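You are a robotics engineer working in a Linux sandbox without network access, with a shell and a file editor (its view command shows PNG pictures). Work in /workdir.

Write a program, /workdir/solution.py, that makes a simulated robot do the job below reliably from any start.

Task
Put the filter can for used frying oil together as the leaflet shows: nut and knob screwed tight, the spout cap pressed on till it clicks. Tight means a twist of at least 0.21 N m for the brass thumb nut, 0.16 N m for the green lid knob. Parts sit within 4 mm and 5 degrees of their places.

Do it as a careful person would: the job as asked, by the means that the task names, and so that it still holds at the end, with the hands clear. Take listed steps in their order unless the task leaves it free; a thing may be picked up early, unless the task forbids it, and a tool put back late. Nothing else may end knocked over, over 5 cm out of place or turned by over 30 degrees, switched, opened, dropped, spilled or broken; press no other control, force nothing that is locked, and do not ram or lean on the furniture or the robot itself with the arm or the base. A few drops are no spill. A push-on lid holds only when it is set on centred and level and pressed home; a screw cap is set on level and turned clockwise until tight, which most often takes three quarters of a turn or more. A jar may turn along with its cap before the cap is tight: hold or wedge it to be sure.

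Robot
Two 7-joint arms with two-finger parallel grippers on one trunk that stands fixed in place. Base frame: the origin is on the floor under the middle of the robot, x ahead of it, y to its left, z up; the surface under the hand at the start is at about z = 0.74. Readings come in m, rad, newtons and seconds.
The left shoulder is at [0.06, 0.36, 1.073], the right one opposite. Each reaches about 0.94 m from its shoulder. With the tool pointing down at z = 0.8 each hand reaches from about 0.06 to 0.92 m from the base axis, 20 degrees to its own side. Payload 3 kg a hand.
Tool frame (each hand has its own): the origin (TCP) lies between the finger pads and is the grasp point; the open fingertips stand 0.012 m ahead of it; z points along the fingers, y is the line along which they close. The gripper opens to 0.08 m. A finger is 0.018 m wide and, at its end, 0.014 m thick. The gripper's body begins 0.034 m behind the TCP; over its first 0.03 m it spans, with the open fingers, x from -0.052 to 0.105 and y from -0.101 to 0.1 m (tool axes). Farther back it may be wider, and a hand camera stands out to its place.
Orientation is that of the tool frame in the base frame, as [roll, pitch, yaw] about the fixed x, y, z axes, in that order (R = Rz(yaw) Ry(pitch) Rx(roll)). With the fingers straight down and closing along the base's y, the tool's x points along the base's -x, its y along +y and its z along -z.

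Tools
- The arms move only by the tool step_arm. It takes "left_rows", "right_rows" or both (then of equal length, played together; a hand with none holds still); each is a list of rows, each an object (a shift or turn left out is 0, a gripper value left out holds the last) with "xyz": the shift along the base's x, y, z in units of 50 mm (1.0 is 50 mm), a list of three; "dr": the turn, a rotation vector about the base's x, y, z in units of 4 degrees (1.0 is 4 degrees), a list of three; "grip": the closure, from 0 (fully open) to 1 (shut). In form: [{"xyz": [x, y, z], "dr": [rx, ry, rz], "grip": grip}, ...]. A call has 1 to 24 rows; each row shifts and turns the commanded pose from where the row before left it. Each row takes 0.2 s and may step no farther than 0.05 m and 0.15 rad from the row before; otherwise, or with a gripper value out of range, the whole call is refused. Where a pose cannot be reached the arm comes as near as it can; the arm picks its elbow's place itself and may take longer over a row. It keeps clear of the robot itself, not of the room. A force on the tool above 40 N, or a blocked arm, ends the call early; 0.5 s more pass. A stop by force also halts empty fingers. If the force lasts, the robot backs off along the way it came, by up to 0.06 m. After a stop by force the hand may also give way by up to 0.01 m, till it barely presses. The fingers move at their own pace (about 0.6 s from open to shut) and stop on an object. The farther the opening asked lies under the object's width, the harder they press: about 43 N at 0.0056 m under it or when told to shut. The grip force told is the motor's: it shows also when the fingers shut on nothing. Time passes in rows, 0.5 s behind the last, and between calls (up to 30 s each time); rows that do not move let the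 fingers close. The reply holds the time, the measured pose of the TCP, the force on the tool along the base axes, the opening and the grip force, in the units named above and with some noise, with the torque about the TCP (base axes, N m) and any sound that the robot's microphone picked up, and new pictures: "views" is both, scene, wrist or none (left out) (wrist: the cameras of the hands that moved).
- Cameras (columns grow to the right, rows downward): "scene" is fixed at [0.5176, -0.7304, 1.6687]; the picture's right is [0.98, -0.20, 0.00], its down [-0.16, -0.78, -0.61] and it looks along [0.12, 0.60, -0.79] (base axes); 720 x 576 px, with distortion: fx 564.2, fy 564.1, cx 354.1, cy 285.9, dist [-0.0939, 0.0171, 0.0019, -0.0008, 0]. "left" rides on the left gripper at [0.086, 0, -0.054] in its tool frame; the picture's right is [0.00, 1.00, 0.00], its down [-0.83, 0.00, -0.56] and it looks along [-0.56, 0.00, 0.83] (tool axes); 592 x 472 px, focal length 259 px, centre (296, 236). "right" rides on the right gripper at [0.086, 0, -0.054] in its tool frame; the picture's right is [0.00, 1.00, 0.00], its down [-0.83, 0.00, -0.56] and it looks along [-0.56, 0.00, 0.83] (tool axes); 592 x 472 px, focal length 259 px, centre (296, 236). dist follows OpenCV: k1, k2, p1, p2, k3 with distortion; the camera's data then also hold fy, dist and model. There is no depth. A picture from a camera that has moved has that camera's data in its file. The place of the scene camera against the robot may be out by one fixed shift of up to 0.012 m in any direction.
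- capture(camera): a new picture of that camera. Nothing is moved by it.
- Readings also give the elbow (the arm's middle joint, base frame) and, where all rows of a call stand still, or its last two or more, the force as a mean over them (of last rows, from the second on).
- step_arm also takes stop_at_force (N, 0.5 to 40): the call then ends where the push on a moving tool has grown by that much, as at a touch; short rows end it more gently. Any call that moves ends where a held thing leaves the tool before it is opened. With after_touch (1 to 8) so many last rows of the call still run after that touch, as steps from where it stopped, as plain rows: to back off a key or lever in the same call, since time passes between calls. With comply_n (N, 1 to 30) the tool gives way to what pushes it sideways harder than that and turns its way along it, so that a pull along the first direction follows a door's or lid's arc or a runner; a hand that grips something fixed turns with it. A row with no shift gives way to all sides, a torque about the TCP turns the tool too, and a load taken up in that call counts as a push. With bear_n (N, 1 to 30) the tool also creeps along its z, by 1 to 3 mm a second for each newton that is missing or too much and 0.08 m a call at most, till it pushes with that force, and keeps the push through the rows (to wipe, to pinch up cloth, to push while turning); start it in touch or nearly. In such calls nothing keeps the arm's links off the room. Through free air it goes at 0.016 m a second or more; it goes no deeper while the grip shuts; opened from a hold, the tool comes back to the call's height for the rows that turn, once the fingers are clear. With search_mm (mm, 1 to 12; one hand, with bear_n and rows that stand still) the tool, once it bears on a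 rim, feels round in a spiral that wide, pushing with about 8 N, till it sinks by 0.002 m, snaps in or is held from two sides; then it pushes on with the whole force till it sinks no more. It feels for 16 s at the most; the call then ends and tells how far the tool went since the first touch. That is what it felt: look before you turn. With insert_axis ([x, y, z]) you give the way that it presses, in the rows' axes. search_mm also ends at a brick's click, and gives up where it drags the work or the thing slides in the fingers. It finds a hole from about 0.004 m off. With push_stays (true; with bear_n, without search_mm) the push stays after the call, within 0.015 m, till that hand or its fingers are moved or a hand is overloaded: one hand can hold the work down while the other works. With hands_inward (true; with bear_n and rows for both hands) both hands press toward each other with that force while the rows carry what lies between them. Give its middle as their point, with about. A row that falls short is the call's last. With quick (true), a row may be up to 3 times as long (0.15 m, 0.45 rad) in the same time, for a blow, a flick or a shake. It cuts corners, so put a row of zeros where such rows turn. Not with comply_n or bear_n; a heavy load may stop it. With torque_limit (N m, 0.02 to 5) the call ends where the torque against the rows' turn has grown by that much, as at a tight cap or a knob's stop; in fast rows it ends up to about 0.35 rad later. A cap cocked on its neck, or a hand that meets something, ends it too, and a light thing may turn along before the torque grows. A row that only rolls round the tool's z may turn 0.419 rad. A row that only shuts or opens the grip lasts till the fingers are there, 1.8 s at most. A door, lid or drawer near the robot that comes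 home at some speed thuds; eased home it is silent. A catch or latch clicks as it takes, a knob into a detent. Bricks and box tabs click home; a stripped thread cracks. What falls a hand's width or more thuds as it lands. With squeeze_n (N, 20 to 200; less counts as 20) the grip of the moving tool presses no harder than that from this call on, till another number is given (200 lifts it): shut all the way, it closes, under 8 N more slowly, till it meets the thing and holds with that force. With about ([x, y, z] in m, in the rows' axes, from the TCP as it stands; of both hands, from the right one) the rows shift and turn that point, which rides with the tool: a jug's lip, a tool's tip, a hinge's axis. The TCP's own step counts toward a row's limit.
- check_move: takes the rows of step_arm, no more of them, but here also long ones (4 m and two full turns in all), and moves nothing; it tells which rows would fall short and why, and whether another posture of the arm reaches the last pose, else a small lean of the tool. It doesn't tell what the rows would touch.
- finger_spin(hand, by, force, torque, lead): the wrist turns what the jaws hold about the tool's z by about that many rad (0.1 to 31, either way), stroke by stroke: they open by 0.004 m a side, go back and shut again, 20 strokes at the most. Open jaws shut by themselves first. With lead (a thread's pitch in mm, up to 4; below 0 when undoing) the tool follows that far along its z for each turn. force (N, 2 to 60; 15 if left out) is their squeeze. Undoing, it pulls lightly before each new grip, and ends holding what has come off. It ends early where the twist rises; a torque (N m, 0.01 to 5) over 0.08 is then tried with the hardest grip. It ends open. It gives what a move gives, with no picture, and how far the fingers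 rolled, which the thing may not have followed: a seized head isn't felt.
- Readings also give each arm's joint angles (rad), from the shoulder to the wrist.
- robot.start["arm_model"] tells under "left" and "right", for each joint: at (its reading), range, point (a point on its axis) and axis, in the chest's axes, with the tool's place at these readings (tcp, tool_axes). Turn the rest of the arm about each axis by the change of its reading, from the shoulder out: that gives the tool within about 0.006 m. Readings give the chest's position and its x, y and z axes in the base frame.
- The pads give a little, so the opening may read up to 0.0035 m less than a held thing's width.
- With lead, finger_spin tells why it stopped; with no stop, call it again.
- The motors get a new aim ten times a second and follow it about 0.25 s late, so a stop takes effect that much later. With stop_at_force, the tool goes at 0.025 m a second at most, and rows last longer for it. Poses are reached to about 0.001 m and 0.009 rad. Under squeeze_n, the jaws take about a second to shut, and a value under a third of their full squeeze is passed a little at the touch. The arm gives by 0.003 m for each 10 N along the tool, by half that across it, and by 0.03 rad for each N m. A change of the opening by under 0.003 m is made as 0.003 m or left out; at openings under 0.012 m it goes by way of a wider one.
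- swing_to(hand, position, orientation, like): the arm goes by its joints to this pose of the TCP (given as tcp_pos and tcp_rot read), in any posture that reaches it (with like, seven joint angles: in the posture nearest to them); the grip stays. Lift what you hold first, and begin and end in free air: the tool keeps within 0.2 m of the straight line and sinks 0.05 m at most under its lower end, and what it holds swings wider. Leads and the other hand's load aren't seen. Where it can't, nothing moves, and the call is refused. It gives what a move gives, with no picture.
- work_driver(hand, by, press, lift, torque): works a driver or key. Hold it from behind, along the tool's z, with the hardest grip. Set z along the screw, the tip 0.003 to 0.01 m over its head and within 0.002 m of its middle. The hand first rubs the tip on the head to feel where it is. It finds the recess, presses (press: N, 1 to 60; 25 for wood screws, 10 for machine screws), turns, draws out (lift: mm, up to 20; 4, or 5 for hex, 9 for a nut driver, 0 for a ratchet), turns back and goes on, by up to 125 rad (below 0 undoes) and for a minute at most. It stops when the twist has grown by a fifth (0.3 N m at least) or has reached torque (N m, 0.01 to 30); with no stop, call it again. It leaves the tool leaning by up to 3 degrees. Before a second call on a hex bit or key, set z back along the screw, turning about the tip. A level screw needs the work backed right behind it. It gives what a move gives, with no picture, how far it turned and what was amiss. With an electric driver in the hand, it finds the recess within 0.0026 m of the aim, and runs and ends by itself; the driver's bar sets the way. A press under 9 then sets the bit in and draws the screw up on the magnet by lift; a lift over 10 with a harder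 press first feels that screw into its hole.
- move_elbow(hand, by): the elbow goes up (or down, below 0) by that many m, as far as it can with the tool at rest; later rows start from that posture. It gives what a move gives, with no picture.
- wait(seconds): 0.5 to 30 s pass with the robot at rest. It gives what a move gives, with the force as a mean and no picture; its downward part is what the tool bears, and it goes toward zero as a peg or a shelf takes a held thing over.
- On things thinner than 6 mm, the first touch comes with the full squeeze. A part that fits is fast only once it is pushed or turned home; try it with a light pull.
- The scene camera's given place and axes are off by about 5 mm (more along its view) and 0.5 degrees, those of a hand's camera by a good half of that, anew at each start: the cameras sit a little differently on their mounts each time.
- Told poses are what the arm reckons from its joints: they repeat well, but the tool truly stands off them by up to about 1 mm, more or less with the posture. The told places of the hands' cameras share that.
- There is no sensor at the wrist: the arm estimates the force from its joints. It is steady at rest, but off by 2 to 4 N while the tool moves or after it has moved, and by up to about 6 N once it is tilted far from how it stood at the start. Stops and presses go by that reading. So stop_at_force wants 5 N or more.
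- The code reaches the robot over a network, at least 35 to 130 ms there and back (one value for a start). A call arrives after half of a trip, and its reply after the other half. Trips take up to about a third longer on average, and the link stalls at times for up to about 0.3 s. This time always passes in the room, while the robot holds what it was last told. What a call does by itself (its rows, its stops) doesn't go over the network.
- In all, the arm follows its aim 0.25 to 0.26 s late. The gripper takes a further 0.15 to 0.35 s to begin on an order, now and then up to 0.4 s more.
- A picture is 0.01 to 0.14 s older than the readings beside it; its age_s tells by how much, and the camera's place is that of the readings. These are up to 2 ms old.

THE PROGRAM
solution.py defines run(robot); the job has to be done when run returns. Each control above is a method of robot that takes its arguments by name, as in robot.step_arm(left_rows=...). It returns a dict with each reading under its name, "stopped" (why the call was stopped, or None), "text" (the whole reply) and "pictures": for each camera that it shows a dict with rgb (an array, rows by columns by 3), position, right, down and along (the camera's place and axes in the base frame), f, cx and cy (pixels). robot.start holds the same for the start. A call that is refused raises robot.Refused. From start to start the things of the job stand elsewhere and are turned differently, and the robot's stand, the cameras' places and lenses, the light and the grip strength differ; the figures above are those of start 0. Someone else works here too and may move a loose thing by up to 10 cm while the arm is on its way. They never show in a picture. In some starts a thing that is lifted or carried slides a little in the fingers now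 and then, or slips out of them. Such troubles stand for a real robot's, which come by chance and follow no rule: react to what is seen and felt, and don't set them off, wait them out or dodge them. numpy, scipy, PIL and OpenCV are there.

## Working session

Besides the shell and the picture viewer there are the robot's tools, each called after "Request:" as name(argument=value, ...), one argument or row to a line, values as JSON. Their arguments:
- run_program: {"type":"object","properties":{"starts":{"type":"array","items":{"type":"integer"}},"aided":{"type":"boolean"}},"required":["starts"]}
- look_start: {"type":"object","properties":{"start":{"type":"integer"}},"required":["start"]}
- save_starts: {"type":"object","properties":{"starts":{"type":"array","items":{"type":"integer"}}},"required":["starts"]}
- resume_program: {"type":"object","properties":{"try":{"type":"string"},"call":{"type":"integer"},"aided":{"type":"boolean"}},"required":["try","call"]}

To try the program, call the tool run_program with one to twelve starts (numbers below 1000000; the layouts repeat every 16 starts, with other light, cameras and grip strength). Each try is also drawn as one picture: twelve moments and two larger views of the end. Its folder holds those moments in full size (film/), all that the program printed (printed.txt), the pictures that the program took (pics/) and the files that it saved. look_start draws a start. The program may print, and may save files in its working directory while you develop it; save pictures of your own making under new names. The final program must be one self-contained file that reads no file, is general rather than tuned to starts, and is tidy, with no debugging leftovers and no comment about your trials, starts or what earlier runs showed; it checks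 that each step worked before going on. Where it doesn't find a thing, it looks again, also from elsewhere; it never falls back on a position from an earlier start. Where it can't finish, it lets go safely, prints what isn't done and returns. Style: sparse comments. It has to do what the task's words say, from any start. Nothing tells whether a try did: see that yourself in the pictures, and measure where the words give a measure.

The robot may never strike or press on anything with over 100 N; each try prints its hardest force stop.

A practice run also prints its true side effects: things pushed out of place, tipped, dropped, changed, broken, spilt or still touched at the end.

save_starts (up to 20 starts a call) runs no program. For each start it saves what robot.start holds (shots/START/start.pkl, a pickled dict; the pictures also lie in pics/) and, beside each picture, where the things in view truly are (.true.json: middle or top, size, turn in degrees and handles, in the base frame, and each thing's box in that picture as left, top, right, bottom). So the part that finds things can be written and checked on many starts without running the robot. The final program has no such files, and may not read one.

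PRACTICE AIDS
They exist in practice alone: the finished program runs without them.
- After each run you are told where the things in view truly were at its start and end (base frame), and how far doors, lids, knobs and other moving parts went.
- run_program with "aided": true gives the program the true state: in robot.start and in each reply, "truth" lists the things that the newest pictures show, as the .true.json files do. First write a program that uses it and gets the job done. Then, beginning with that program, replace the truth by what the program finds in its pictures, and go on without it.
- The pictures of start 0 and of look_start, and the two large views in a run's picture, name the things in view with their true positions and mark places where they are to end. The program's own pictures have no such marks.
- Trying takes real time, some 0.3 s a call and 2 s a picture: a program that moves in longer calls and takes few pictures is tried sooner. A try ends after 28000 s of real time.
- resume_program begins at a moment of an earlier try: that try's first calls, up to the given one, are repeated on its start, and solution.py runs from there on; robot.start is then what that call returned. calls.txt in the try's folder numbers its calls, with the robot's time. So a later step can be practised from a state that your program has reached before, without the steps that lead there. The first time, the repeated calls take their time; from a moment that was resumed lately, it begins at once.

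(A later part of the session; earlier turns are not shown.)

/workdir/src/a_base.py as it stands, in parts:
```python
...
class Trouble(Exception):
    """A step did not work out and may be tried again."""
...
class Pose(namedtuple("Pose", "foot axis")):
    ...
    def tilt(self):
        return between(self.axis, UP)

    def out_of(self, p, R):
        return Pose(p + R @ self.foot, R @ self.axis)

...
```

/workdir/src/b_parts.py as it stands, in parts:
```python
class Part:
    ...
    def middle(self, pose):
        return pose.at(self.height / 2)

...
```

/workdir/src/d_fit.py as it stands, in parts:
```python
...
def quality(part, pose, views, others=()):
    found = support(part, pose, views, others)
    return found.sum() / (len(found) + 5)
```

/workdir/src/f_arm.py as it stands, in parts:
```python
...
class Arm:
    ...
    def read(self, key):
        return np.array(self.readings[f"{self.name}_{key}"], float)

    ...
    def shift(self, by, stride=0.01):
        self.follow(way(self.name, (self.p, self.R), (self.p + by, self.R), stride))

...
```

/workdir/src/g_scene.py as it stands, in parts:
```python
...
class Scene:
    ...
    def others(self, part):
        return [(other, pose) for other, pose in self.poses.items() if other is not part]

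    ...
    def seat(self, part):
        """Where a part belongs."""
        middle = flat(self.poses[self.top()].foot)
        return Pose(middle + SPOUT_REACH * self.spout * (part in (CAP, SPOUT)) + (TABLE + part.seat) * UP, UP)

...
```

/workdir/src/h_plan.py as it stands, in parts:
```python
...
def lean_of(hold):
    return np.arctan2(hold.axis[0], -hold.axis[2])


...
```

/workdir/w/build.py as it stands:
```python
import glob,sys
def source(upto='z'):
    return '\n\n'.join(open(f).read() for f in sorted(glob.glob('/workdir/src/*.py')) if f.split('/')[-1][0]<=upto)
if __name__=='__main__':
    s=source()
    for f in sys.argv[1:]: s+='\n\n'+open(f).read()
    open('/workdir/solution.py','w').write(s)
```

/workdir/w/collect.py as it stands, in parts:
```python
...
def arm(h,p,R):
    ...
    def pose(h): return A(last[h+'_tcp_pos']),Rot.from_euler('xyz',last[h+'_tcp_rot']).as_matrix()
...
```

View /workdir/w/a.png

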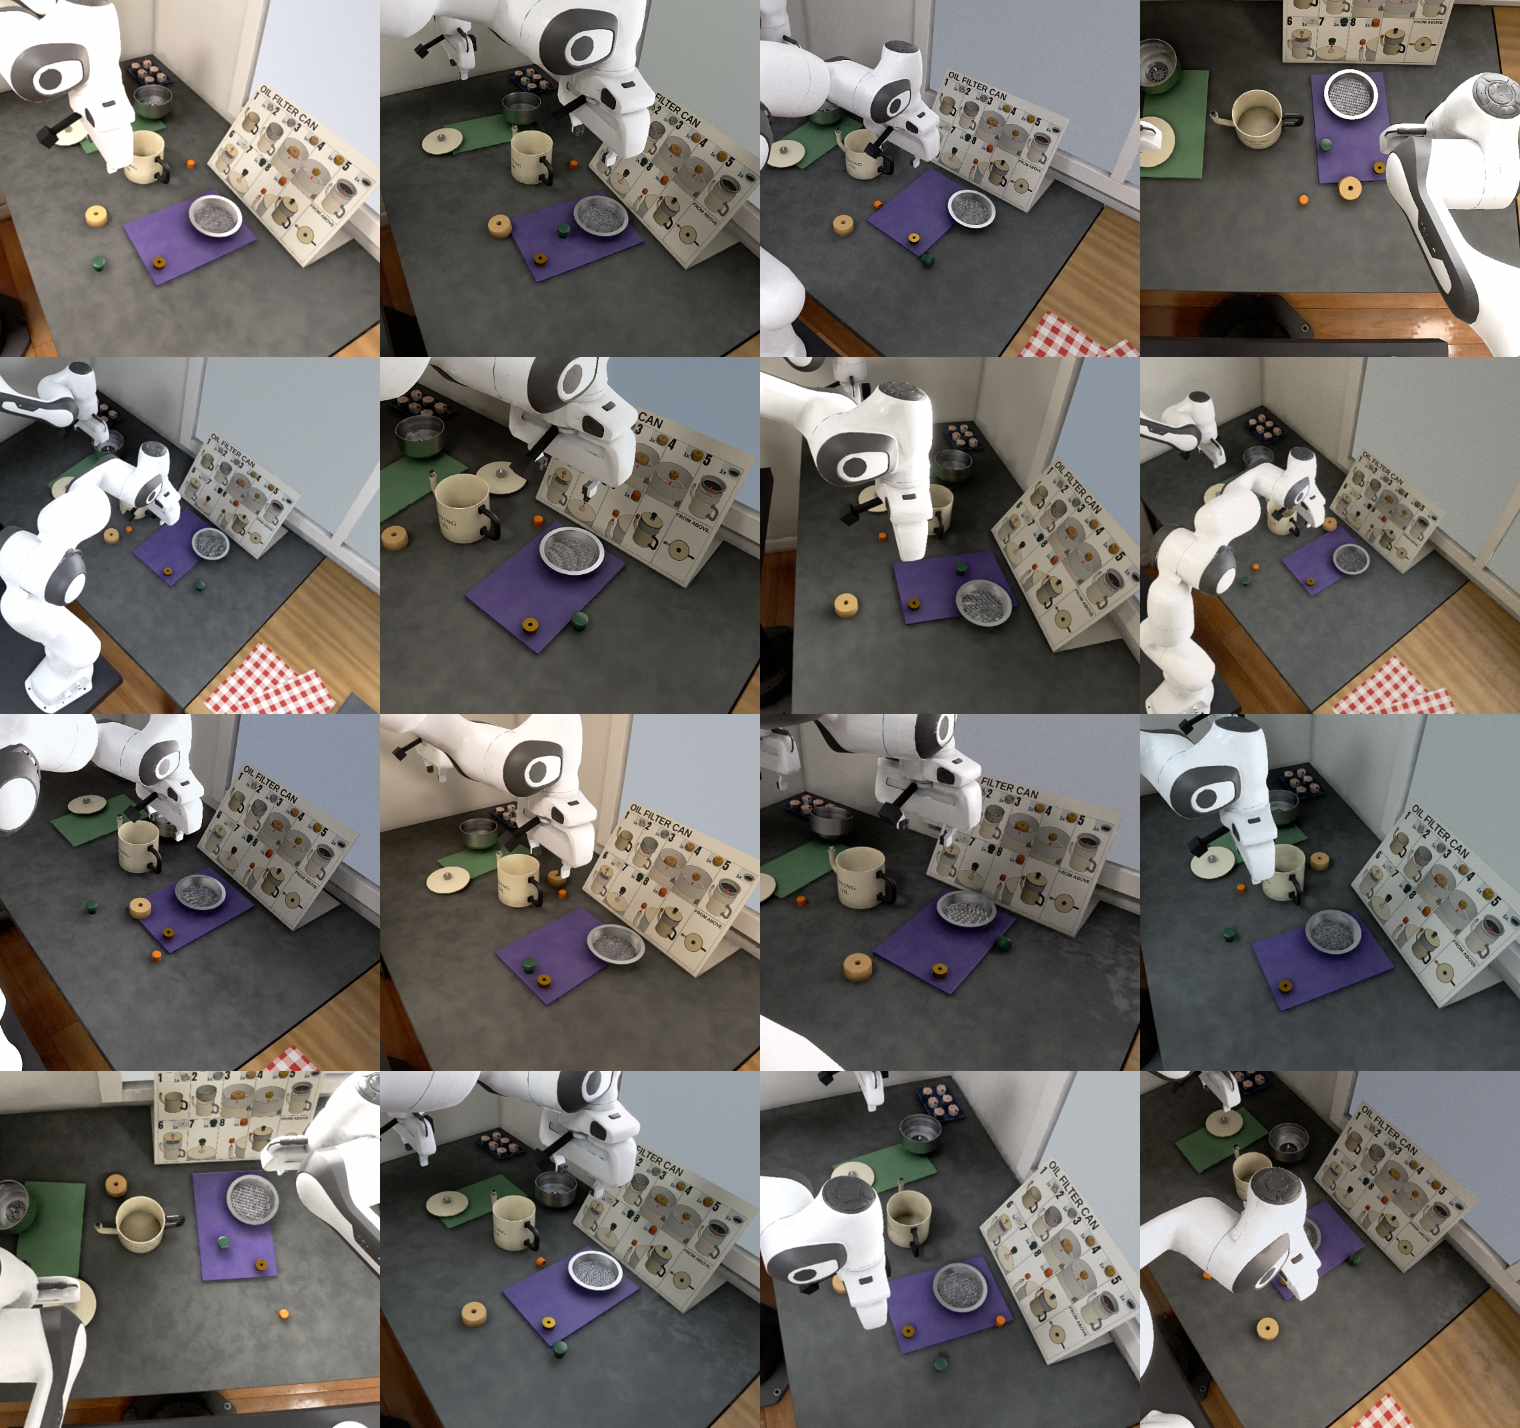

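```bash
cd /workdir && df -h . | tail -1 && ls runs/018_start0/pics | head -8 && cat > w/debug.py <<'E'
import pickle, traceback, time as _time
np.set_printoptions(precision=1, suppress=True, linewidth=220)
_N = {'cream oil can': CAN, 'filter bowl': BOWL, 'filter cartridge': CARTRIDGE, 'mesh sieve': SIEVE, 'oil can lid': LID,
      'brass thumb nut': NUT, 'green lid knob': KNOB, 'spout cap': CAP}
_T, _LOG, _S = {}, [], {'t': 0, 'tag': '', 'calls': 0}
def _p(*a): print(f"[{_S['t']:.0f} c{_S['calls']} v{len(_LOG)}]", *a)
def _mm(v): return np.round(np.asarray(v) * 1000, 1)
def _err(part, pose):
    t = _T.get(part)
    if not t: return f'at {_mm(part.middle(pose))} tilt {pose.tilt()/DEG:.1f}'
    return f"err {_mm(part.middle(pose) - t['centre'])} tilt {pose.tilt()/DEG:.1f}/{t['tilt']}"
def _wrap(cls, name, after=None, before=None):
    if not hasattr(cls, name): return
    old = getattr(cls, name)
    def new(self, *a, **k):
        if before: before(self, *a, **k)
        r = old(self, *a, **k)
        if after: after(self, r, *a, **k)
        return r
    setattr(cls, name, new)
class _Robot:
    def __init__(s, r): s.r, s.start, s.Refused = r, r.start, r.Refused
    def __getattr__(s, n):
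        def f(**k):
            r = getattr(s.r, n)(**k); _S['calls'] += 1; _S['t'] = r.get('t', _S['t'])
            if n != 'step_arm': _p(n, k)
            st = r.get('stopped')
            if st and 'changed by as much' not in st: _p('STOP', st[:150])
            for l in r['text'].splitlines():
                if l.startswith('heard') or not l.startswith(('t:', 'left', 'right', 'chest', 'stop', 'truth', 'picture')): _p('  >>', l[:160])
            return r
        return f
def _look(arm, view, *a):
    now = {_N[t['name']]: t for t in arm.readings.get('truth') or [] if t['name'] in _N}
    for part, t in now.items():
        if part in _T and norm(np.array(t['centre']) - _T[part]['centre']) > .012 and not (arm.load and arm.load.part is part):
            if _S.get('held') is not part: _p('  MOVED', part.name, _T[part]['centre'], '->', t['centre'], 'tilt', t['tilt'], 'yaw', _T[part]['yaw'], t['yaw'])
    if arm.load: _S['held'] = arm.load.part
    _T.update(now)
    _LOG.append(dict(hand=arm.name, p=arm.p, R=arm.R, opening=arm.opening, tag=_S['tag'], truth={k.name: v for k, v in now.items()},
                     load=arm.load and (arm.load.part.name, tuple(arm.load.hold), tuple(arm.load.seen)), t=_S['t'], f=arm.camera.f, centre=arm.camera.centre,
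                     poses={k.name: tuple(v) for k, v in _S['job'].scene.poses.items()}, fitted=[q.name for q in _S['job'].scene.fitted], spout=_S['job'].scene.spout))
_wrap(Arm, 'look', _look)
def _tag(name):
    def f(self, *a, **k):
        _S['tag'] = name + ' ' + ' '.join(x.name for x in a if isinstance(x, (Part, Arm))); _p(_S['tag'].upper())
    return f
for _n in ('survey', 'pick', 'put_down', 'put_in', 'check_fitted', 'steady_can', 'make_room'): _wrap(Job, _n, before=_tag(_n))
_wrap(Job, '__init__', lambda j, r, *a: _S.update(job=j))
_wrap(Camera, 'calibrate', lambda c, r, v: _p('  calib', round(r, 2), _mm(c.shift[:3]), c.shift[3:] / DEG))
_wrap(Job, 'identify', lambda j, r, v: [_p('  ', q.name, _mm(ps.foot), _err(q, ps)) for q, ps in j.scene.poses.items()])
_wrap(Job, 'plan', lambda j, r, part: r and _p('  plan', r.name, f'lean {lean_of(r.hold)/DEG:.0f} cost {r.cost:.1f}'))
_wrap(Job, 'measure_loose', lambda j, r, part, views, *a: _p('  loose', _err(part, r), 'q', [round(quality(part, r, [v], j.scene.others(part)), 2) for v in views]))
def _mate(j, r, part, views):
    top = j.scene.top(); ps = j.scene.poses[top]
    _p('  mate', top.name, _err(top, ps), 'seat', _mm(r.foot), 'q', [round(quality(top, ps, [v], j.scene.others(top)), 2) for v in views])
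_wrap(Job, 'measure_mate', _mate)
def _load(j, r, arm, view):
    if not arm.load: return
    part, hold, seen = arm.load; t = _T.get(part)
    v = copy(view); v.load = None
    true = t and _mm((np.array(t['centre']) - arm.p) @ arm.R)
    _p('  load', 'hold', _mm(part.middle(hold)), f'{lean_of(hold)/DEG:.1f}', 'seen', _mm(part.middle(seen)), f'{lean_of(seen)/DEG:.1f}', 'true', true,
       f"tilt {hold.out_of(arm.p, arm.R).tilt()/DEG:.1f}/{t and t['tilt']}", 'q', round(quality(part, seen.out_of(*v.tool), [v]), 2), 'op', _mm(arm.opening), 'F', arm.read('grip_force'))
_wrap(Job, 'check_load', _load)
_wrap(Job, 'lower', lambda j, r, arm, seat, *a: _p('  lowered to', _mm(arm.load.hold.out_of(arm.p, arm.R).foot - seat.foot), 'F', arm.read('contact_force')))
def _step(arm, r, rows, **k):
    if 'bear_n' in k: _S['tz'] = arm.read('ft_torque')[2]; _S['sp'] = (len(rows), _mm(arm.p), arm.read('contact_force'), _mm(arm.opening), round(float(arm.read('joint angles')[6]), 2))
    elif 'tz' in _S: _p('  stroke', *_S['sp'], 'twist %.2f' % (_S.pop('tz') - arm.read('ft_torque')[2]))
_wrap(Arm, 'step', _step)
_wrap(Job, 'press_home', lambda j, r, arm: _p('  pressed', _mm(arm.p), arm.read('contact_force')))
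def _fitted(j, r, arm, part):
    rel = lambda q: (q.name, _mm(np.array(_T[q]['centre']) - _T[CAN]['centre'] - (q.seat + q.height / 2 - .055) * UP), _T[q]['tilt'])
    _p('  FITTED', *(rel(part) if part in _T and CAN in _T else [part.name]))
_wrap(Job, 'check_fitted', _fitted)
_oi = Trouble.__init__
def _ti(self, *a):
    _oi(self, *a); _p('!!', type(self).__name__, *a, [f.name for f in traceback.extract_stack()[-6:-1] if f.name != 'new'])
Trouble.__init__ = _ti
_run = run
def run(robot):
    t0 = _time.process_time()
    try:
        _run(_Robot(robot))
    except Exception:
        print(traceback.format_exc())
    job = _S['job']
    _p('cpu', round(_time.process_time() - t0))
    pickle.dump(dict(log=_LOG, cams={n: (a.camera.shift, a.camera.grey) for n, a in job.arms.items()}, boards=job.scene.boards, leaflet=job.scene.leaflet), open('dbg.pkl', 'wb'))
E
python w/build.py w/debug.py && python -c "import solution"
```

```text
/dev/vda        252G  2.2G   79G   3% /
000_left.json
000_left.png
000_right.json
000_right.png
000_scene.json
000_scene.png
003_left.json
003_left.png
```

Request:
run_program(
  starts=[3,4,14],
  aided=true,
)

```text
start 3: the program ran to its end; ended at 1242 s after 659 calls; force stops 0; side effects: none; picture: runs/019_start3/film.png
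truly, at the start (base frame, m): cream oil can middle [0.7, -0.028, 0.795], turned -90.0 degrees; filter bowl middle [0.843, 0.247, 0.788], turned -105.0 degrees; filter cartridge middle [0.536, -0.258, 0.759], turned 85.0 degrees; mesh sieve middle [0.782, -0.267, 0.761], turned 94.0 degrees; oil can lid middle [0.653, 0.256, 0.766], turned 33.0 degrees; brass thumb nut middle [0.588, -0.335, 0.757], turned 94.0 degrees; green lid knob middle [0.644, -0.199, 0.763], turned -156.0 degrees; spout cap middle [0.507, -0.143, 0.749], turned -165.0 degrees; green drying board middle [0.711, 0.198, 0.744], turned -91.0 degrees; purple drying board middle [0.704, -0.272, 0.744], turned -86.0 degrees
truly, at the end (base frame, m): cream oil can middle [0.701, -0.025, 0.795], turned -95.0 degrees; filter bowl middle [0.702, -0.022, 0.86], turned -27.0 degrees; mesh sieve middle [0.703, -0.021, 0.889], turned 25.0 degrees; oil can lid middle [0.704, -0.021, 0.914], turned -24.0 degrees; green lid knob middle [0.704, -0.021, 0.937], turned -151.0 degrees; spout cap middle [0.507, -0.143, 0.749], turned -165.0 degrees
, 'run', 'assemble', 'survey']
knob: the knob is not to be seen
[1080 c578 v83] SURVEY KNOB
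[1119 c598 v89]    can [704.1 -20.5 740. ] err [3.1 4.5 0. ] tilt 0.0/0
[1119 c598 v89]    bowl [704.1 -20.5 820. ] err [2.1 1.5 0. ] tilt 0.0/0
[1119 c598 v89]    cartridge [704.1 -20.5 824. ] err [2.1 1.5 0. ] tilt 0.0/0
[1119 c598 v89]    nut [704.1 -20.5 852. ] err [2.1 1.5 0. ] tilt 0.0/0
[1119 c598 v89]    sieve [704.1 -20.5 876. ] err [1.1 0.5 0.5] tilt 0.0/0
[1119 c598 v89]    lid [704.1 -20.5 896. ] err [0.1 0.5 0.5] tilt 0.0/0
[1119 c598 v89]    cap [ 508.1 -143.3  740. ] err [ 1.1 -0.3  0. ] tilt 0.0/0
[1157 c618 v95]    can [703.8 -20.1 740. ] err [2.8 4.9 0. ] tilt 0.0/0
[1157 c618 v95]    bowl [703.8 -20.1 820. ] err [1.8 1.9 0. ] tilt 0.0/0
[1157 c618 v95]    cartridge [703.8 -20.1 824. ] err [1.8 1.9 0. ] tilt 0.0/0
[1157 c618 v95]    nut [703.8 -20.1 852. ] err [1.8 1.9 0. ] tilt 0.0/0
[1157 c618 v95]    sieve [703.8 -20.1 876. ] err [0.8 0.9 0.5] tilt 0.0/0
[1157 c618 v95]    lid [703.8 -20.1 896. ] err [-0.2  0.9  0.5] tilt 0.0/0
[1157 c618 v95]    cap [ 508.1 -143.   740. ] err [1.1 0.  0. ] tilt 0.0/0
[1157 c618 v95] !! Lost the knob is not to be seen ['run', 'run', 'assemble', 'survey']
knob: the knob is not to be seen
[1157 c618 v95] SURVEY KNOB
[1196 c638 v101]    can [704.1 -20.3 740. ] err [3.1 4.7 0. ] tilt 0.0/0
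[1196 c638 v101]    bowl [704.1 -20.3 820. ] err [2.1 1.7 0. ] tilt 0.0/0
[1196 c638 v101]    cartridge [704.1 -20.3 824. ] err [2.1 1.7 0. ] tilt 0.0/0
[1196 c638 v101]    nut [704.1 -20.3 852. ] err [2.1 1.7 0. ] tilt 0.0/0
[1196 c638 v101]    sieve [704.1 -20.3 876. ] err [1.1 0.7 0.5] tilt 0.0/0
[1196 c638 v101]    lid [704.1 -20.3 896. ] err [0.1 0.7 0.5] tilt 0.0/0
[1196 c638 v101]    cap [ 508.2 -143.1  740. ] err [ 1.2 -0.1  0. ] tilt 0.0/0
[1234 c658 v107]    can [703.7 -20.  740. ] err [2.7 5.  0. ] tilt 0.0/0
[1234 c658 v107]    bowl [703.7 -20.  820. ] err [1.7 2.  0. ] tilt 0.0/0
[1234 c658 v107]    cartridge [703.7 -20.  824. ] err [1.7 2.  0. ] tilt 0.0/0
[1234 c658 v107]    nut [703.7 -20.  852. ] err [1.7 2.  0. ] tilt 0.0/0
[1234 c658 v107]    sieve [703.7 -20.  876. ] err [0.7 1.  0.5] tilt 0.0/0
[1234 c658 v107]    lid [703.7 -20.  896. ] err [-0.3  1.   0.5] tilt 0.0/0
[1234 c658 v107]    cap [ 508.2 -143.   740. ] err [ 1.2 -0.  -0. ] tilt 0.0/0
[1234 c658 v107] !! Lost the knob is not to be seen ['run', 'run', 'assemble', 'survey']
knob: the knob is not to be seen
Not done: knob, cap
[1242 c659 v107] cpu 55

start 4: the program ran to its end; ended at 856 s after 447 calls; force stops 0; side effects: none; picture: runs/019_start4/film.png
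truly, at the start (base frame, m): cream oil can middle [0.661, -0.034, 0.795], turned -87.0 degrees; filter bowl middle [0.773, 0.249, 0.788], turned 44.0 degrees; filter cartridge middle [0.494, -0.078, 0.754], turned 89.0 degrees; mesh sieve middle [0.73, -0.366, 0.761], turned 3.0 degrees; oil can lid middle [0.52, 0.208, 0.766], turned 164.0 degrees; brass thumb nut middle [0.535, -0.333, 0.757], turned 90.0 degrees; green lid knob middle [0.577, -0.451, 0.755], turned 129.0 degrees; spout cap middle [0.564, -0.1, 0.749], turned -159.0 degrees; green drying board middle [0.626, 0.215, 0.744], turned -89.0 degrees; purple drying board middle [0.655, -0.278, 0.744], turned -90.0 degrees; filter can leaflet middle [0.924, -0.316, 0.873], turned -92.0 degrees
truly, at the end (base frame, m): cream oil can middle [0.665, -0.03, 0.795], turned -94.0 degrees; filter bowl middle [0.667, -0.029, 0.86], turned -77.0 degrees; mesh sieve middle [0.73, -0.366, 0.761], turned 3.0 degrees; oil can lid middle [0.52, 0.208, 0.766], turned 164.0 degrees; brass thumb nut middle [0.667, -0.029, 0.861], turned 114.0 degrees; green lid knob middle [0.577, -0.451, 0.755], turned 129.0 degrees; spout cap middle [0.564, -0.1, 0.749], turned -159.0 degrees
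84 v56]    can [667.3 -28.5 740. ] err [2.3 1.5 0. ] tilt 0.0/0
[702 c384 v56]    bowl [667.3 -28.5 820. ] err [0.3 0.5 0. ] tilt 0.0/0
[702 c384 v56]    cartridge [667.3 -28.5 824. ] err [1.3 0.5 0. ] tilt 0.0/0
[702 c384 v56]    sieve [ 731.7 -364.9  748.7] err [1.5 1.2 1.2] tilt 0.8/0
[702 c384 v56]    lid [521.6 208.1 746.8] err [ 1.5 -0.1 -0.7] tilt 0.9/0
[702 c384 v56]    knob [ 578.7 -450.5  740. ] err [ 1.7  0.5 -0. ] tilt 0.0/0
[702 c384 v56]    cap [565.4 -99.5 740. ] err [1.4 0.5 0. ] tilt 0.0/0
[746 c404 v62]    can [667.3 -28.6 740. ] err [2.3 1.4 0. ] tilt 0.0/0
[746 c404 v62]    bowl [667.3 -28.6 820. ] err [0.3 0.4 0. ] tilt 0.0/0
[746 c404 v62]    cartridge [667.3 -28.6 824. ] err [1.3 0.4 0. ] tilt 0.0/0
[746 c404 v62]    sieve [ 731.8 -365.3  748.6] err [1.6 0.9 1.1] tilt 0.9/0
[746 c404 v62]    lid [521.4 207.8 746.6] err [ 1.3 -0.4 -0.9] tilt 0.7/0
[746 c404 v62]    knob [ 579.1 -450.9  740. ] err [2.1 0.1 0. ] tilt 0.0/0
[746 c404 v62]    cap [565.5 -99.7 740. ] err [1.5 0.3 0. ] tilt 0.0/0
[746 c404 v62] !! Lost the nut is not to be seen ['run', 'run', 'assemble', 'survey']
nut: the nut is not to be seen
[746 c404 v62] SURVEY NUT
[776 c416 v65] move_elbow {'hand': 'left', 'by': 0.3}
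[790 c425 v68]    can [667.  -28.4 740. ] err [2.  1.6 0. ] tilt 0.0/0
[790 c425 v68]    bowl [667.  -28.4 820. ] err [0.  0.6 0. ] tilt 0.0/0
[790 c425 v68]    cartridge [667.  -28.4 824. ] err [1.  0.6 0. ] tilt 0.0/0
[790 c425 v68]    sieve [ 731.8 -365.1  748. ] err [1.6 1.  0.5] tilt 1.0/0
[790 c425 v68]    lid [521.5 208.1 746.4] err [ 1.2 -0.  -1.1] tilt 1.0/0
[790 c425 v68]    knob [ 578.8 -450.8  740. ] err [ 1.8  0.2 -0. ] tilt 0.0/0
[790 c425 v68]    cap [565.2 -99.5 740. ] err [ 1.2  0.5 -0. ] tilt 0.0/0
[830 c441 v72] move_elbow {'hand': 'right', 'by': 0.3}
[836 c446 v74]    can [667.2 -28.4 740. ] err [2.2 1.6 0. ] tilt 0.0/0
[836 c446 v74]    bowl [667.2 -28.4 820. ] err [0.2 0.6 0. ] tilt 0.0/0
[836 c446 v74]    cartridge [667.2 -28.4 824. ] err [1.2 0.6 0. ] tilt 0.0/0
[836 c446 v74]    sieve [ 731.6 -365.2  748.4] err [1.5 0.9 0.9] tilt 0.8/0
[836 c446 v74]    lid [521.5 207.9 746.7] err [ 1.3 -0.2 -0.8] tilt 0.8/0
[836 c446 v74]    knob [ 579.  -450.9  740. ] err [ 2.   0.1 -0. ] tilt 0.0/0
[836 c446 v74]    cap [565.4 -99.6 740. ] err [ 1.4  0.4 -0. ] tilt 0.0/0
[836 c446 v74] !! Lost the nut is not to be seen ['run', 'run', 'assemble', 'survey']
nut: the nut is not to be seen
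Not done: nut, sieve, lid, knob, cap
[856 c447 v74] cpu 97

start 14: the program ran to its end; ended at 912 s after 458 calls; force stops 0; side effects: none; picture: runs/019_start14/film.png
truly, at the start (base frame, m): cream oil can middle [0.681, -0.036, 0.795], turned -96.0 degrees; filter bowl middle [0.822, 0.28, 0.788], turned -91.0 degrees; filter cartridge middle [0.464, -0.153, 0.754], turned -4.0 degrees; mesh sieve middle [0.748, -0.262, 0.761], turned -164.0 degrees; oil can lid middle [0.572, 0.196, 0.766], turned -91.0 degrees; brass thumb nut middle [0.585, -0.333, 0.757], turned 90.0 degrees; green lid knob middle [0.633, -0.431, 0.755], turned -94.0 degrees; spout cap middle [0.815, -0.373, 0.757], turned 6.0 degrees; green drying board middle [0.681, 0.214, 0.744], turned -82.0 degrees; purple drying board middle [0.705, -0.278, 0.744], turned -90.0 degrees
truly, at the end (base frame, m): cream oil can middle [0.682, -0.033, 0.795], turned -110.0 degrees; filter bowl middle [0.684, -0.031, 0.86], turned -142.0 degrees; mesh sieve middle [0.748, -0.262, 0.761], turned -164.0 degrees; oil can lid middle [0.572, 0.196, 0.766], turned -91.0 degrees; brass thumb nut middle [0.684, -0.031, 0.861], turned -176.0 degrees; green lid knob middle [0.633, -0.431, 0.755], turned -94.0 degrees; spout cap middle [0.815, -0.373, 0.757], turned 6.0 degrees
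6]    bowl [684.5 -30.9 820. ] err [0.5 0.1 0. ] tilt 0.0/0
[748 c394 v56]    cartridge [684.5 -30.9 824. ] err [0.5 0.1 0. ] tilt 0.0/0
[748 c394 v56]    sieve [ 748.9 -260.9  748. ] err [0.9 1.1 0.5] tilt 0.0/0
[748 c394 v56]    lid [572.9 196.4 746.6] err [ 0.4  0.2 -0.9] tilt 1.7/0
[748 c394 v56]    knob [ 633.9 -429.9  740. ] err [ 0.9  1.1 -0. ] tilt 0.0/0
[748 c394 v56]    cap [ 816.7 -372.9  748.1] err [1.3 0.6 0. ] tilt 4.4/0
[780 c406 v59] move_elbow {'hand': 'left', 'by': 0.3}
[790 c411 v60] move_elbow {'hand': 'right', 'by': 0.3}
[797 c416 v62]    can [684.7 -31.  740. ] err [2.7 2.  0. ] tilt 0.0/0
[797 c416 v62]    bowl [684.7 -31.  820. ] err [ 0.7 -0.   0. ] tilt 0.0/0
[797 c416 v62]    cartridge [684.7 -31.  824. ] err [ 0.7 -0.   0. ] tilt 0.0/0
[797 c416 v62]    sieve [ 749.1 -261.1  748.1] err [1.1 0.9 0.6] tilt 0.0/0
[797 c416 v62]    lid [572.9 196.3 746.7] err [ 0.5  0.2 -0.8] tilt 1.4/0
[797 c416 v62]    knob [ 634.2 -430.3  740. ] err [1.2 0.7 0. ] tilt 0.0/0
[797 c416 v62]    cap [ 816.3 -372.7  749. ] err [0.9 0.6 1. ] tilt 3.6/0
[797 c416 v62] !! Lost the nut is not to be seen ['run', 'run', 'assemble', 'survey']
nut: the nut is not to be seen
[797 c416 v62] SURVEY NUT
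[846 c436 v68]    can [684.7 -31.2 740. ] err [2.7 1.8 0. ] tilt 0.0/0
[846 c436 v68]    bowl [684.7 -31.2 820. ] err [ 0.7 -0.2  0. ] tilt 0.0/0
[846 c436 v68]    cartridge [684.7 -31.2 824. ] err [ 0.7 -0.2  0. ] tilt 0.0/0
[846 c436 v68]    sieve [ 749.  -261.2  748. ] err [1.  0.8 0.5] tilt 0.0/0
[846 c436 v68]    lid [573.1 196.1 746.5] err [ 0.6  0.  -1. ] tilt 1.4/0
[846 c436 v68]    knob [ 633.7 -430.1  740. ] err [ 0.7  0.9 -0. ] tilt 0.0/0
[846 c436 v68]    cap [ 816.4 -373.   748.4] err [0.9 0.4 0.4] tilt 4.2/0
[892 c456 v74]    can [684.8 -31.1 740. ] err [2.8 1.9 0. ] tilt 0.0/0
[892 c456 v74]    bowl [684.8 -31.1 820. ] err [ 0.8 -0.1  0. ] tilt 0.0/0
[892 c456 v74]    cartridge [684.8 -31.1 824. ] err [ 0.8 -0.1  0. ] tilt 0.0/0
[892 c456 v74]    sieve [ 749.  -261.3  748.1] err [1.  0.7 0.6] tilt 0.0/0
[892 c456 v74]    lid [573.  196.2 746.5] err [ 0.6  0.1 -1. ] tilt 1.3/0
[892 c456 v74]    knob [ 634.2 -430.4  740. ] err [1.2 0.6 0. ] tilt 0.0/0
[892 c456 v74]    cap [ 816.1 -373.   748.9] err [0.7 0.3 0.9] tilt 3.9/0
[892 c456 v74] !! Lost the nut is not to be seen ['run', 'run', 'assemble', 'survey']
nut: the nut is not to be seen
[912 c458 v74] move_elbow {'hand': 'right', 'by': 0.3}
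Not done: nut, sieve, lid, knob, cap
[912 c458 v74] cpu 95
```

```bash
cd /workdir; head -130 runs/019_start3/printed.txt | cut -c1-200
```

```text
[0 c0 v0] SURVEY BOWL
[32 c20 v6]   calib 0.91 [ 1.3 -1.2 -2.8] [-0.2 -0.  -0.4]
[32 c20 v6]   calib 0.8 [-2.   1.8  6. ] [-0.2 -0.2 -0.2]
[32 c20 v6]    can [700.6 -26.6 740. ] err [0.6 1.4 0. ] tilt 0.0/0
[32 c20 v6]    sieve [ 783.4 -265.6  748.1] err [1.4 1.4 0.6] tilt 0.0/0
[32 c20 v6]    lid [653.9 256.5 747.2] err [ 0.6  0.3 -0.3] tilt 1.1/0
[32 c20 v6]    bowl [842.7 247.4 748.7] err [-0.2  0.7  0.7] tilt 0.5/0
[32 c20 v6]    cartridge [ 540.8 -257.3  744.6] err [ 2.   0.7 -0.7] tilt 11.7/11
[32 c20 v6]    knob [ 645.4 -198.3  748. ] err [1.4 0.7 0. ] tilt 0.0/0
[32 c20 v6]    nut [ 589.7 -333.5  748. ] err [ 1.7  1.5 -0. ] tilt 0.0/0
[32 c20 v6]    cap [ 508.1 -143.   740. ] err [ 1.1 -0.   0. ] tilt 0.0/0
[32 c20 v6] PICK BOWL
[32 c20 v6]   plan left lean 0 cost 0.0
[55 c26 v8]   loose err [-0.3  1.1 -0.3] tilt 0.2/0 q [np.float64(0.86), np.float64(0.86)]
[55 c26 v8]   plan left lean 0 cost 0.0
[62 c29 v9]   loose err [-0.4  0.9 -0.7] tilt 0.4/0 q [np.float64(0.81), np.float64(0.86), np.float64(0.78)]
[74 c39 v11]   load hold [ 1.6 64.2 31.9] -0.1 seen [ 1.6 64.2 31.9] -0.1 true [ 0.2 64.4 30.5] tilt 0.9/0 q 0.7 op 2.7 F 43.1
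[74 c39 v11] PUT_IN LEFT
[89 c44 v13]   load hold [ 1.6 64.3 31.8] -0.0 seen [ 1.6 64.3 31.8] -0.0 true [ 1.1 65.  31.3] tilt 0.4/0 q 0.76 op 2.7 F 43.2
[89 c44 v13]   mate can err [-0.5  1.8  0. ] tilt 0.0/0 seat [699.9 -26.9 820. ] q [np.float64(0.6), np.float64(0.8)]
[95 c46 v14]   load hold [ 1.5 64.3 31.9] -0.1 seen [ 1.5 64.3 31.9] -0.1 true [ 1.  63.9 30.9] tilt 0.3/0 q 0.74 op 2.7 F 43.4
[95 c46 v14]   mate can err [-0.5  1.5  0. ] tilt 0.0/0 seat [699.8 -26.7 820. ] q [np.float64(0.66), np.float64(0.79), np.float64(0.71)]
[111 c57 v14]   lowered to [-0.   0.5 -0.6] F [ 0.9 -0.8  1. ]
[114 c60 v14] CHECK_FITTED LEFT BOWL
[124 c64 v16]   FITTED bowl [ 0.  1. -0.] 0
[124 c64 v16] PICK CARTRIDGE
[124 c64 v16]   plan left lean 0 cost 1.9
[131 c67 v16] move_elbow {'hand': 'left', 'by': 0.3}
[138 c70 v17] move_elbow {'hand': 'left', 'by': 0.3}
[139 c71 v18]   loose err [ 0.7  0.9 -0. ] tilt 10.4/11 q [np.float64(0.79), np.float64(0.81)]
[139 c71 v18]   plan left lean 0 cost 2.5
[147 c74 v19]   loose err [ 0.5  0.9 -0.2] tilt 10.5/11 q [np.float64(0.79), np.float64(0.79), np.float64(0.82)]
[162 c87 v21]   load hold [-0.9  0.  17.2] 0.0 seen [-0.9  0.3 17.6] 0.7 true [-1.6  0.4 16.8] tilt 10.4/11 q 0.64 op 55.8 F 42.9
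[162 c87 v21] PUT_IN LEFT
[178 c93 v23]   load hold [-0.9  0.  17.2] 0.0 seen [-0.9  0.3 17.6] 0.7 true [-0.5  0.2 17.1] tilt 0.2/2 q 0.63 op 55.8 F 42.7
[178 c93 v23]   mate bowl err [-0.8  0.3  0. ] tilt 0.0/0 seat [699.1 -26.7 824. ] q [np.float64(0.8), np.float64(0.81)]
[186 c96 v24]   load hold [-0.9  0.  17.2] 0.0 seen [-0.9  0.3 17.6] 0.7 true [-1.4 -0.2 17.1] tilt 0.1/2 q 0.6 op 55.8 F 42.9
[186 c96 v24]   mate bowl err [-0.7  0.4  0. ] tilt 0.0/0 seat [699.3 -26.8 824. ] q [np.float64(0.8), np.float64(0.79), np.float64(0.62)]
[201 c106 v24]   lowered to [ 0.1 -0.1 13.2] F [2.  1.2 0.2]
[204 c108 v24] CHECK_FITTED LEFT CARTRIDGE
[213 c112 v26]   FITTED cartridge [ 0.  0. -0.] 0
[213 c112 v26] PICK NUT
[213 c112 v26]   plan right lean 0 cost 2.2
[233 c119 v28]   loose err [ 0.2  1.3 -0.1] tilt 0.0/0 q [np.float64(0.82), np.float64(0.81)]
[233 c119 v28]   plan right lean 0 cost 2.2
[239 c122 v29]   loose err [ 0.1  1.2 -0.1] tilt 0.0/0 q [np.float64(0.82), np.float64(0.81), np.float64(0.78)]
[254 c135 v31]   load hold [-0.1  0.   8.1] 0.2 seen [0.8 0.  8.4] 0.4 true [ 1.1 -1.   7.5] tilt 0.4/1 q 0.75 op 29.3 F 43.2
[254 c135 v31] PUT_IN RIGHT
[270 c141 v33]   load hold [-0.1  0.   8.1] 0.2 seen [0.8 0.  8.4] 0.4 true [0.2 1.  8.5] tilt 0.1/1 q 0.71 op 29.3 F 43.0
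[270 c141 v33]   mate bowl err [-0.4  0.7  0. ] tilt 0.0/0 seat [699.6 -26.  852. ] q [np.float64(0.67), np.float64(0.8)]
[273 c143 v34]   load hold [-0.1  0.   8.1] 0.2 seen [0.8 0.  8.4] 0.4 true [0.6 0.5 8.1] tilt 0.2/0 q 0.78 op 29.3 F 43.1
[273 c143 v34]   mate bowl err [-0.8  0.7  0. ] tilt 0.0/0 seat [699.3 -26.2 852. ] q [np.float64(0.6), np.float64(0.84), np.float64(0.74)]
[286 c153 v34]   lowered to [-0.3 -0.   7.6] F [-0.8 -1.1  1.8]
[292 c155 v34]   stroke 21 [699.2 -26.7 875.3] [ 0.6 -1.2  7.9] 29.3 1.28 twist 0.01
[302 c159 v34] move_elbow {'hand': 'right', 'by': 0.3}
[315 c166 v34]   stroke 24 [699.9 -25.2 877.2] [-0.6 -0.7  7.4] 29.3 1.21 twist -0.03
[336 c176 v34]   stroke 24 [700.1 -27.2 876.5] [-0.3 -2.2  5.7] 28.5 1.24 twist -0.02
[357 c186 v34]   stroke 24 [699.8 -26.4 875. ] [-1.4 -1.5  8.9] 29.3 1.26 twist -0.03
[378 c196 v34]   stroke 24 [700.1 -25.9 873.1] [-0.3 -0.6  8.7] 28.5 1.27 twist -0.02
[399 c206 v34]   stroke 24 [699.4 -27.2 873.3] [-1.6 -1.8  6.9] 28.9 1.29 twist 0.00
[420 c216 v34]   stroke 24 [700.3 -25.  872.5] [-1.6 -1.4  7.9] 29.3 1.3 twist 0.00
[430 c220 v34] move_elbow {'hand': 'right', 'by': 0.3}
[440 c225 v34]   stroke 24 [700.7 -26.9 871.7] [-1.2 -2.1  7.1] 28.5 1.16 twist 0.05
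[461 c235 v34]   stroke 24 [699.8 -25.3 870.8] [-1.9 -1.8  7.1] 28.9 1.18 twist 0.02
[482 c245 v34]   stroke 24 [699.8 -26.  871. ] [-0.4 -1.6  7.7] 29.3 1.21 twist 0.08
[503 c255 v34]   stroke 24 [700.4 -26.2 869.5] [-2.4 -2.4 10.4] 28.5 1.24 twist 0.15
[518 c264 v34]   stroke 9 [700.7 -24.9 870.7] [-1.7  0.5 13.7] 28.9 -0.19 twist 0.33
[530 c273 v34]   stroke 9 [699.7 -25.  869.7] [-5.7 -3.4 15.4] 28.5 -0.18 twist 0.36
[534 c276 v34] CHECK_FITTED RIGHT NUT
[542 c280 v36]   FITTED nut [ 1.  2. -0.] 0
[542 c280 v36] PICK SIEVE
[542 c280 v36]   plan right lean 0 cost 0.9
[553 c285 v38]   loose err [0.  1.3 0.5] tilt 0.0/0 q [np.float64(0.77), np.float64(0.85)]
[553 c285 v38]   plan right lean 0 cost 0.9
[559 c288 v39]   loose err [0.1 1.2 0.3] tilt 0.0/0 q [np.float64(0.76), np.float64(0.86), np.float64(0.63)]
[573 c300 v39] !! Trouble the grip on the sieve is wrong ['run', 'assemble', 'fit_part', 'pick']
sieve: the grip on the sieve is wrong
[573 c300 v39] PICK SIEVE
[573 c300 v39]   plan right lean 0 cost 0.9
[584 c305 v41]   loose err [-0.3  1.   0.5] tilt 0.0/0 q [np.float64(0.81), np.float64(0.78)]
[584 c305 v41]   plan right lean 0 cost 0.9
[591 c308 v42]   loose err [-0.2  0.9  0.4] tilt 0.0/0 q [np.float64(0.82), np.float64(0.77), np.float64(0.64)]
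[606 c321 v44]   load hold [ 0.4 57.1 18.6] 0.2 seen [ 0.4 57.1 18.6] 0.2 true [ 1.3 56.1 17.7] tilt 0.3/0 q 0.63 op 4.3 F 42.7
[606 c321 v44] PUT_IN RIGHT
[623 c327 v46]   load hold [ 0.5 57.  18.1] 0.1 seen [ 0.5 57.  18.1] 0.1 true [ 1.2 58.2 16.9] tilt 12.5/13 q 0.7 op 4.3 F 42.5
[623 c327 v46]   mate bowl err [-0.2  1.6  0. ] tilt 0.0/0 seat [701.8 -22.9 876. ] q [np.float64(0.71), np.float64(0.68)]
[632 c330 v47]   load hold [ 1.1 56.8 17.6] -0.3 seen [ 1.1 56.8 17.6] -0.3 true [ 0.4 56.  16.9] tilt 0.8/1 q 0.56 op 4.3 F 43.0
[632 c330 v47]   mate bowl err [0.4 2.1 0. ] tilt 0.0/0 seat [702.  -23.3 876. ] q [np.float64(0.77), np.float64(0.57), np.float64(0.43)]
[644 c340 v47]   lowered to [-0.2  0.3 19.3] F [-1.8  0.   1.3]
[647 c343 v47] CHECK_FITTED RIGHT SIEVE
[656 c347 v49]   FITTED sieve [ 1.   2.  -0.5] 0
[656 c347 v49] PICK LID
[656 c347 v49]   plan left lean -5 cost 0.4
[672 c353 v51]   loose err [-0.1  1.1 -0.2] tilt 0.1/0 q [np.float64(0.84), np.float64(0.89)]
[672 c353 v51]   plan left lean -5 cost 0.4
[677 c356 v52]   loose err [-0.1  1.  -0.6] tilt 0.1/0 q [np.float64(0.82), np.float64(0.88), np.float64(0.79)]
[689 c365 v54]   load hold [ 0.3  0.  12.4] -5.0 seen [ 0.3  0.  12.4] -5.0 true [ 0.1  0.4 10.8] tilt 0.3/0 q 0.81 op 25.0 F 43.2
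[689 c365 v54] PUT_IN LEFT
[710 c371 v56]   load hold [ 0.4  0.  12.4] -4.9 seen [ 0.4  0.  12.4] -4.9 true [ 0.1  0.8 10.6] tilt 4.8/5 q 0.7 op 25.0 F 42.7
[710 c371 v56]   mate sieve err [-0.9  1.1  0.5] tilt 0.0/0 seat [701.5 -24.3 896. ] q [np.float64(0.57), np.float64(0.73)]
[718 c374 v57]   load hold [ 0.3  0.  12.5] -5.0 seen [ 0.3  0.  12.5] -5.0 true [-0.3 -0.5 10.8] tilt 0.4/1 q 0.74 op 25.0 F 42.9
[718 c374 v57]   mate sieve err [-0.8  0.9  0.5] tilt 0.0/0 seat [701.6 -24.4 896. ] q [np.float64(0.61), np.float64(0.76), np.float64(0.26)]
[730 c384 v57]   lowered to [ 0.3  0.3 -1.7] F [0.6 0.8 1.3]
[734 c387 v57] CHECK_FITTED LEFT LID
[742 c391 v59]   FITTED lid [ 0.   3.  -0.5] 0
[742 c391 v59] PICK KNOB
[742 c391 v59]   plan right lean 0 cost 1.1
[759 c397 v61]   loose err [0.3 1.3 0. ] tilt 0.0/0 q [np.float64(0.68), np.float64(0.68)]
[759 c397 v61]   plan right lean 0 cost 1.1
[765 c400 v62]   loose err [ 0.2  1.2 -0. ] tilt 0.0/0 q [np.float64(0.68), np.float64(0.68), np.float64(0.67)]
[780 c413 v64]   load hold [0.2 0.  8. ] -0.0 seen [ 2.3 -0.2  7.1] -2.6 true [ 1.3 -1.1  8.1] tilt 0.0/0 q 0.6 op 30.4 F 43.1
[780 c413 v64] PUT_IN RIGHT
[792 c417 v66]   load hold [0.2 0.  8. ] -0.0 seen [ 2.3 -0.2  7.1] -2.6 true [-0.  -1.2  7.5] tilt 0.1/0 q 0.57 op 30.4 F 43.0
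[792 c417 v66]   mate lid err [0.5 1.1 0.5] tilt 0.0/0 seat [701.3 -23.  922. ] q [np.float64(0.8), np.float64(0.79)]
[802 c420 v67]   load hold [0.2 0.  8. ] -0.0 seen [ 2.3 -0.2  7.1] -2.6 true [0.8 0.6 8.1] tilt 0.3/0 q 0.54 op 30.4 F 43.0
[802 c420 v67]   mate lid err [0.3 1.  0.5] tilt 0.0/0 seat [701.2 -23.  922. ] q [np.float64(0.82), np.float64(0.79), np.float64(0.53)]
[814 c430 v67]   lowered to [0.4 0.  3.3] F [-0.3 -0.4  1.9]
[821 c432 v67]   stroke 21 [701.9 -23.3 947.2] [-3.  -0.8  8.3] 30.4 1.33 twist -0.02
[843 c443 v67]   stroke 24 [701.7 -22.6 947.6] [-3.5 -1.8  7.9] 30.8 1.36 twist 0.01
[864 c453 v67]   stroke 24 [702.1 -22.6 947.7] [-0.7 -1.4  7.5] 30.8 1.37 twist -0.03
[884 c463 v67]   stroke 24 [702.1 -23.5 945.7] [-1.3 -1.7  6.9] 30.4 1.36 twist 0.00
[906 c472 v67]   stroke 24 [702.4 -22.7 946.6] [-1.  -0.1  9.2] 30.4 1.36 twist 0.13
[921 c481 v67]   stroke 9 [702.8 -21.9 946.8] [-2.  -0.4 12.6] 30.4 -0.1 twist 0.15
[933 c490 v67]   stroke 9 [701.9 -22.  947.2] [-2.8 -2.4 12.6] 30.8 -0.09 twist 0.25
[946 c499 v67]   stroke 9 [702.5 -22.  946.7] [-1.6 -0.2 12.5] 30.8 -0.11 twist 0.11
[958 c508 v67]   stroke 9 [702.6 -21.2 946.7] [-2.1  0.6 12. ] 30.4 -0.1 twist 0.18
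[971 c517 v67]   stroke 9 [701.8 -21.5 947.8] [-2.2 -0.7 14.3] 30.8 -0.1 twist 0.24
[983 c526 v67]   stroke 9 [701.1 -21.6 946.4] [-3.4 -0.3 12.6] 30.8 -0.1 twist 0.23
[987 c529 v67] CHECK_FITTED RIGHT KNOB
[995 c533 v69] !! Trouble the knob does not sit right ['assemble', 'fit_part', 'check_fitted']
```

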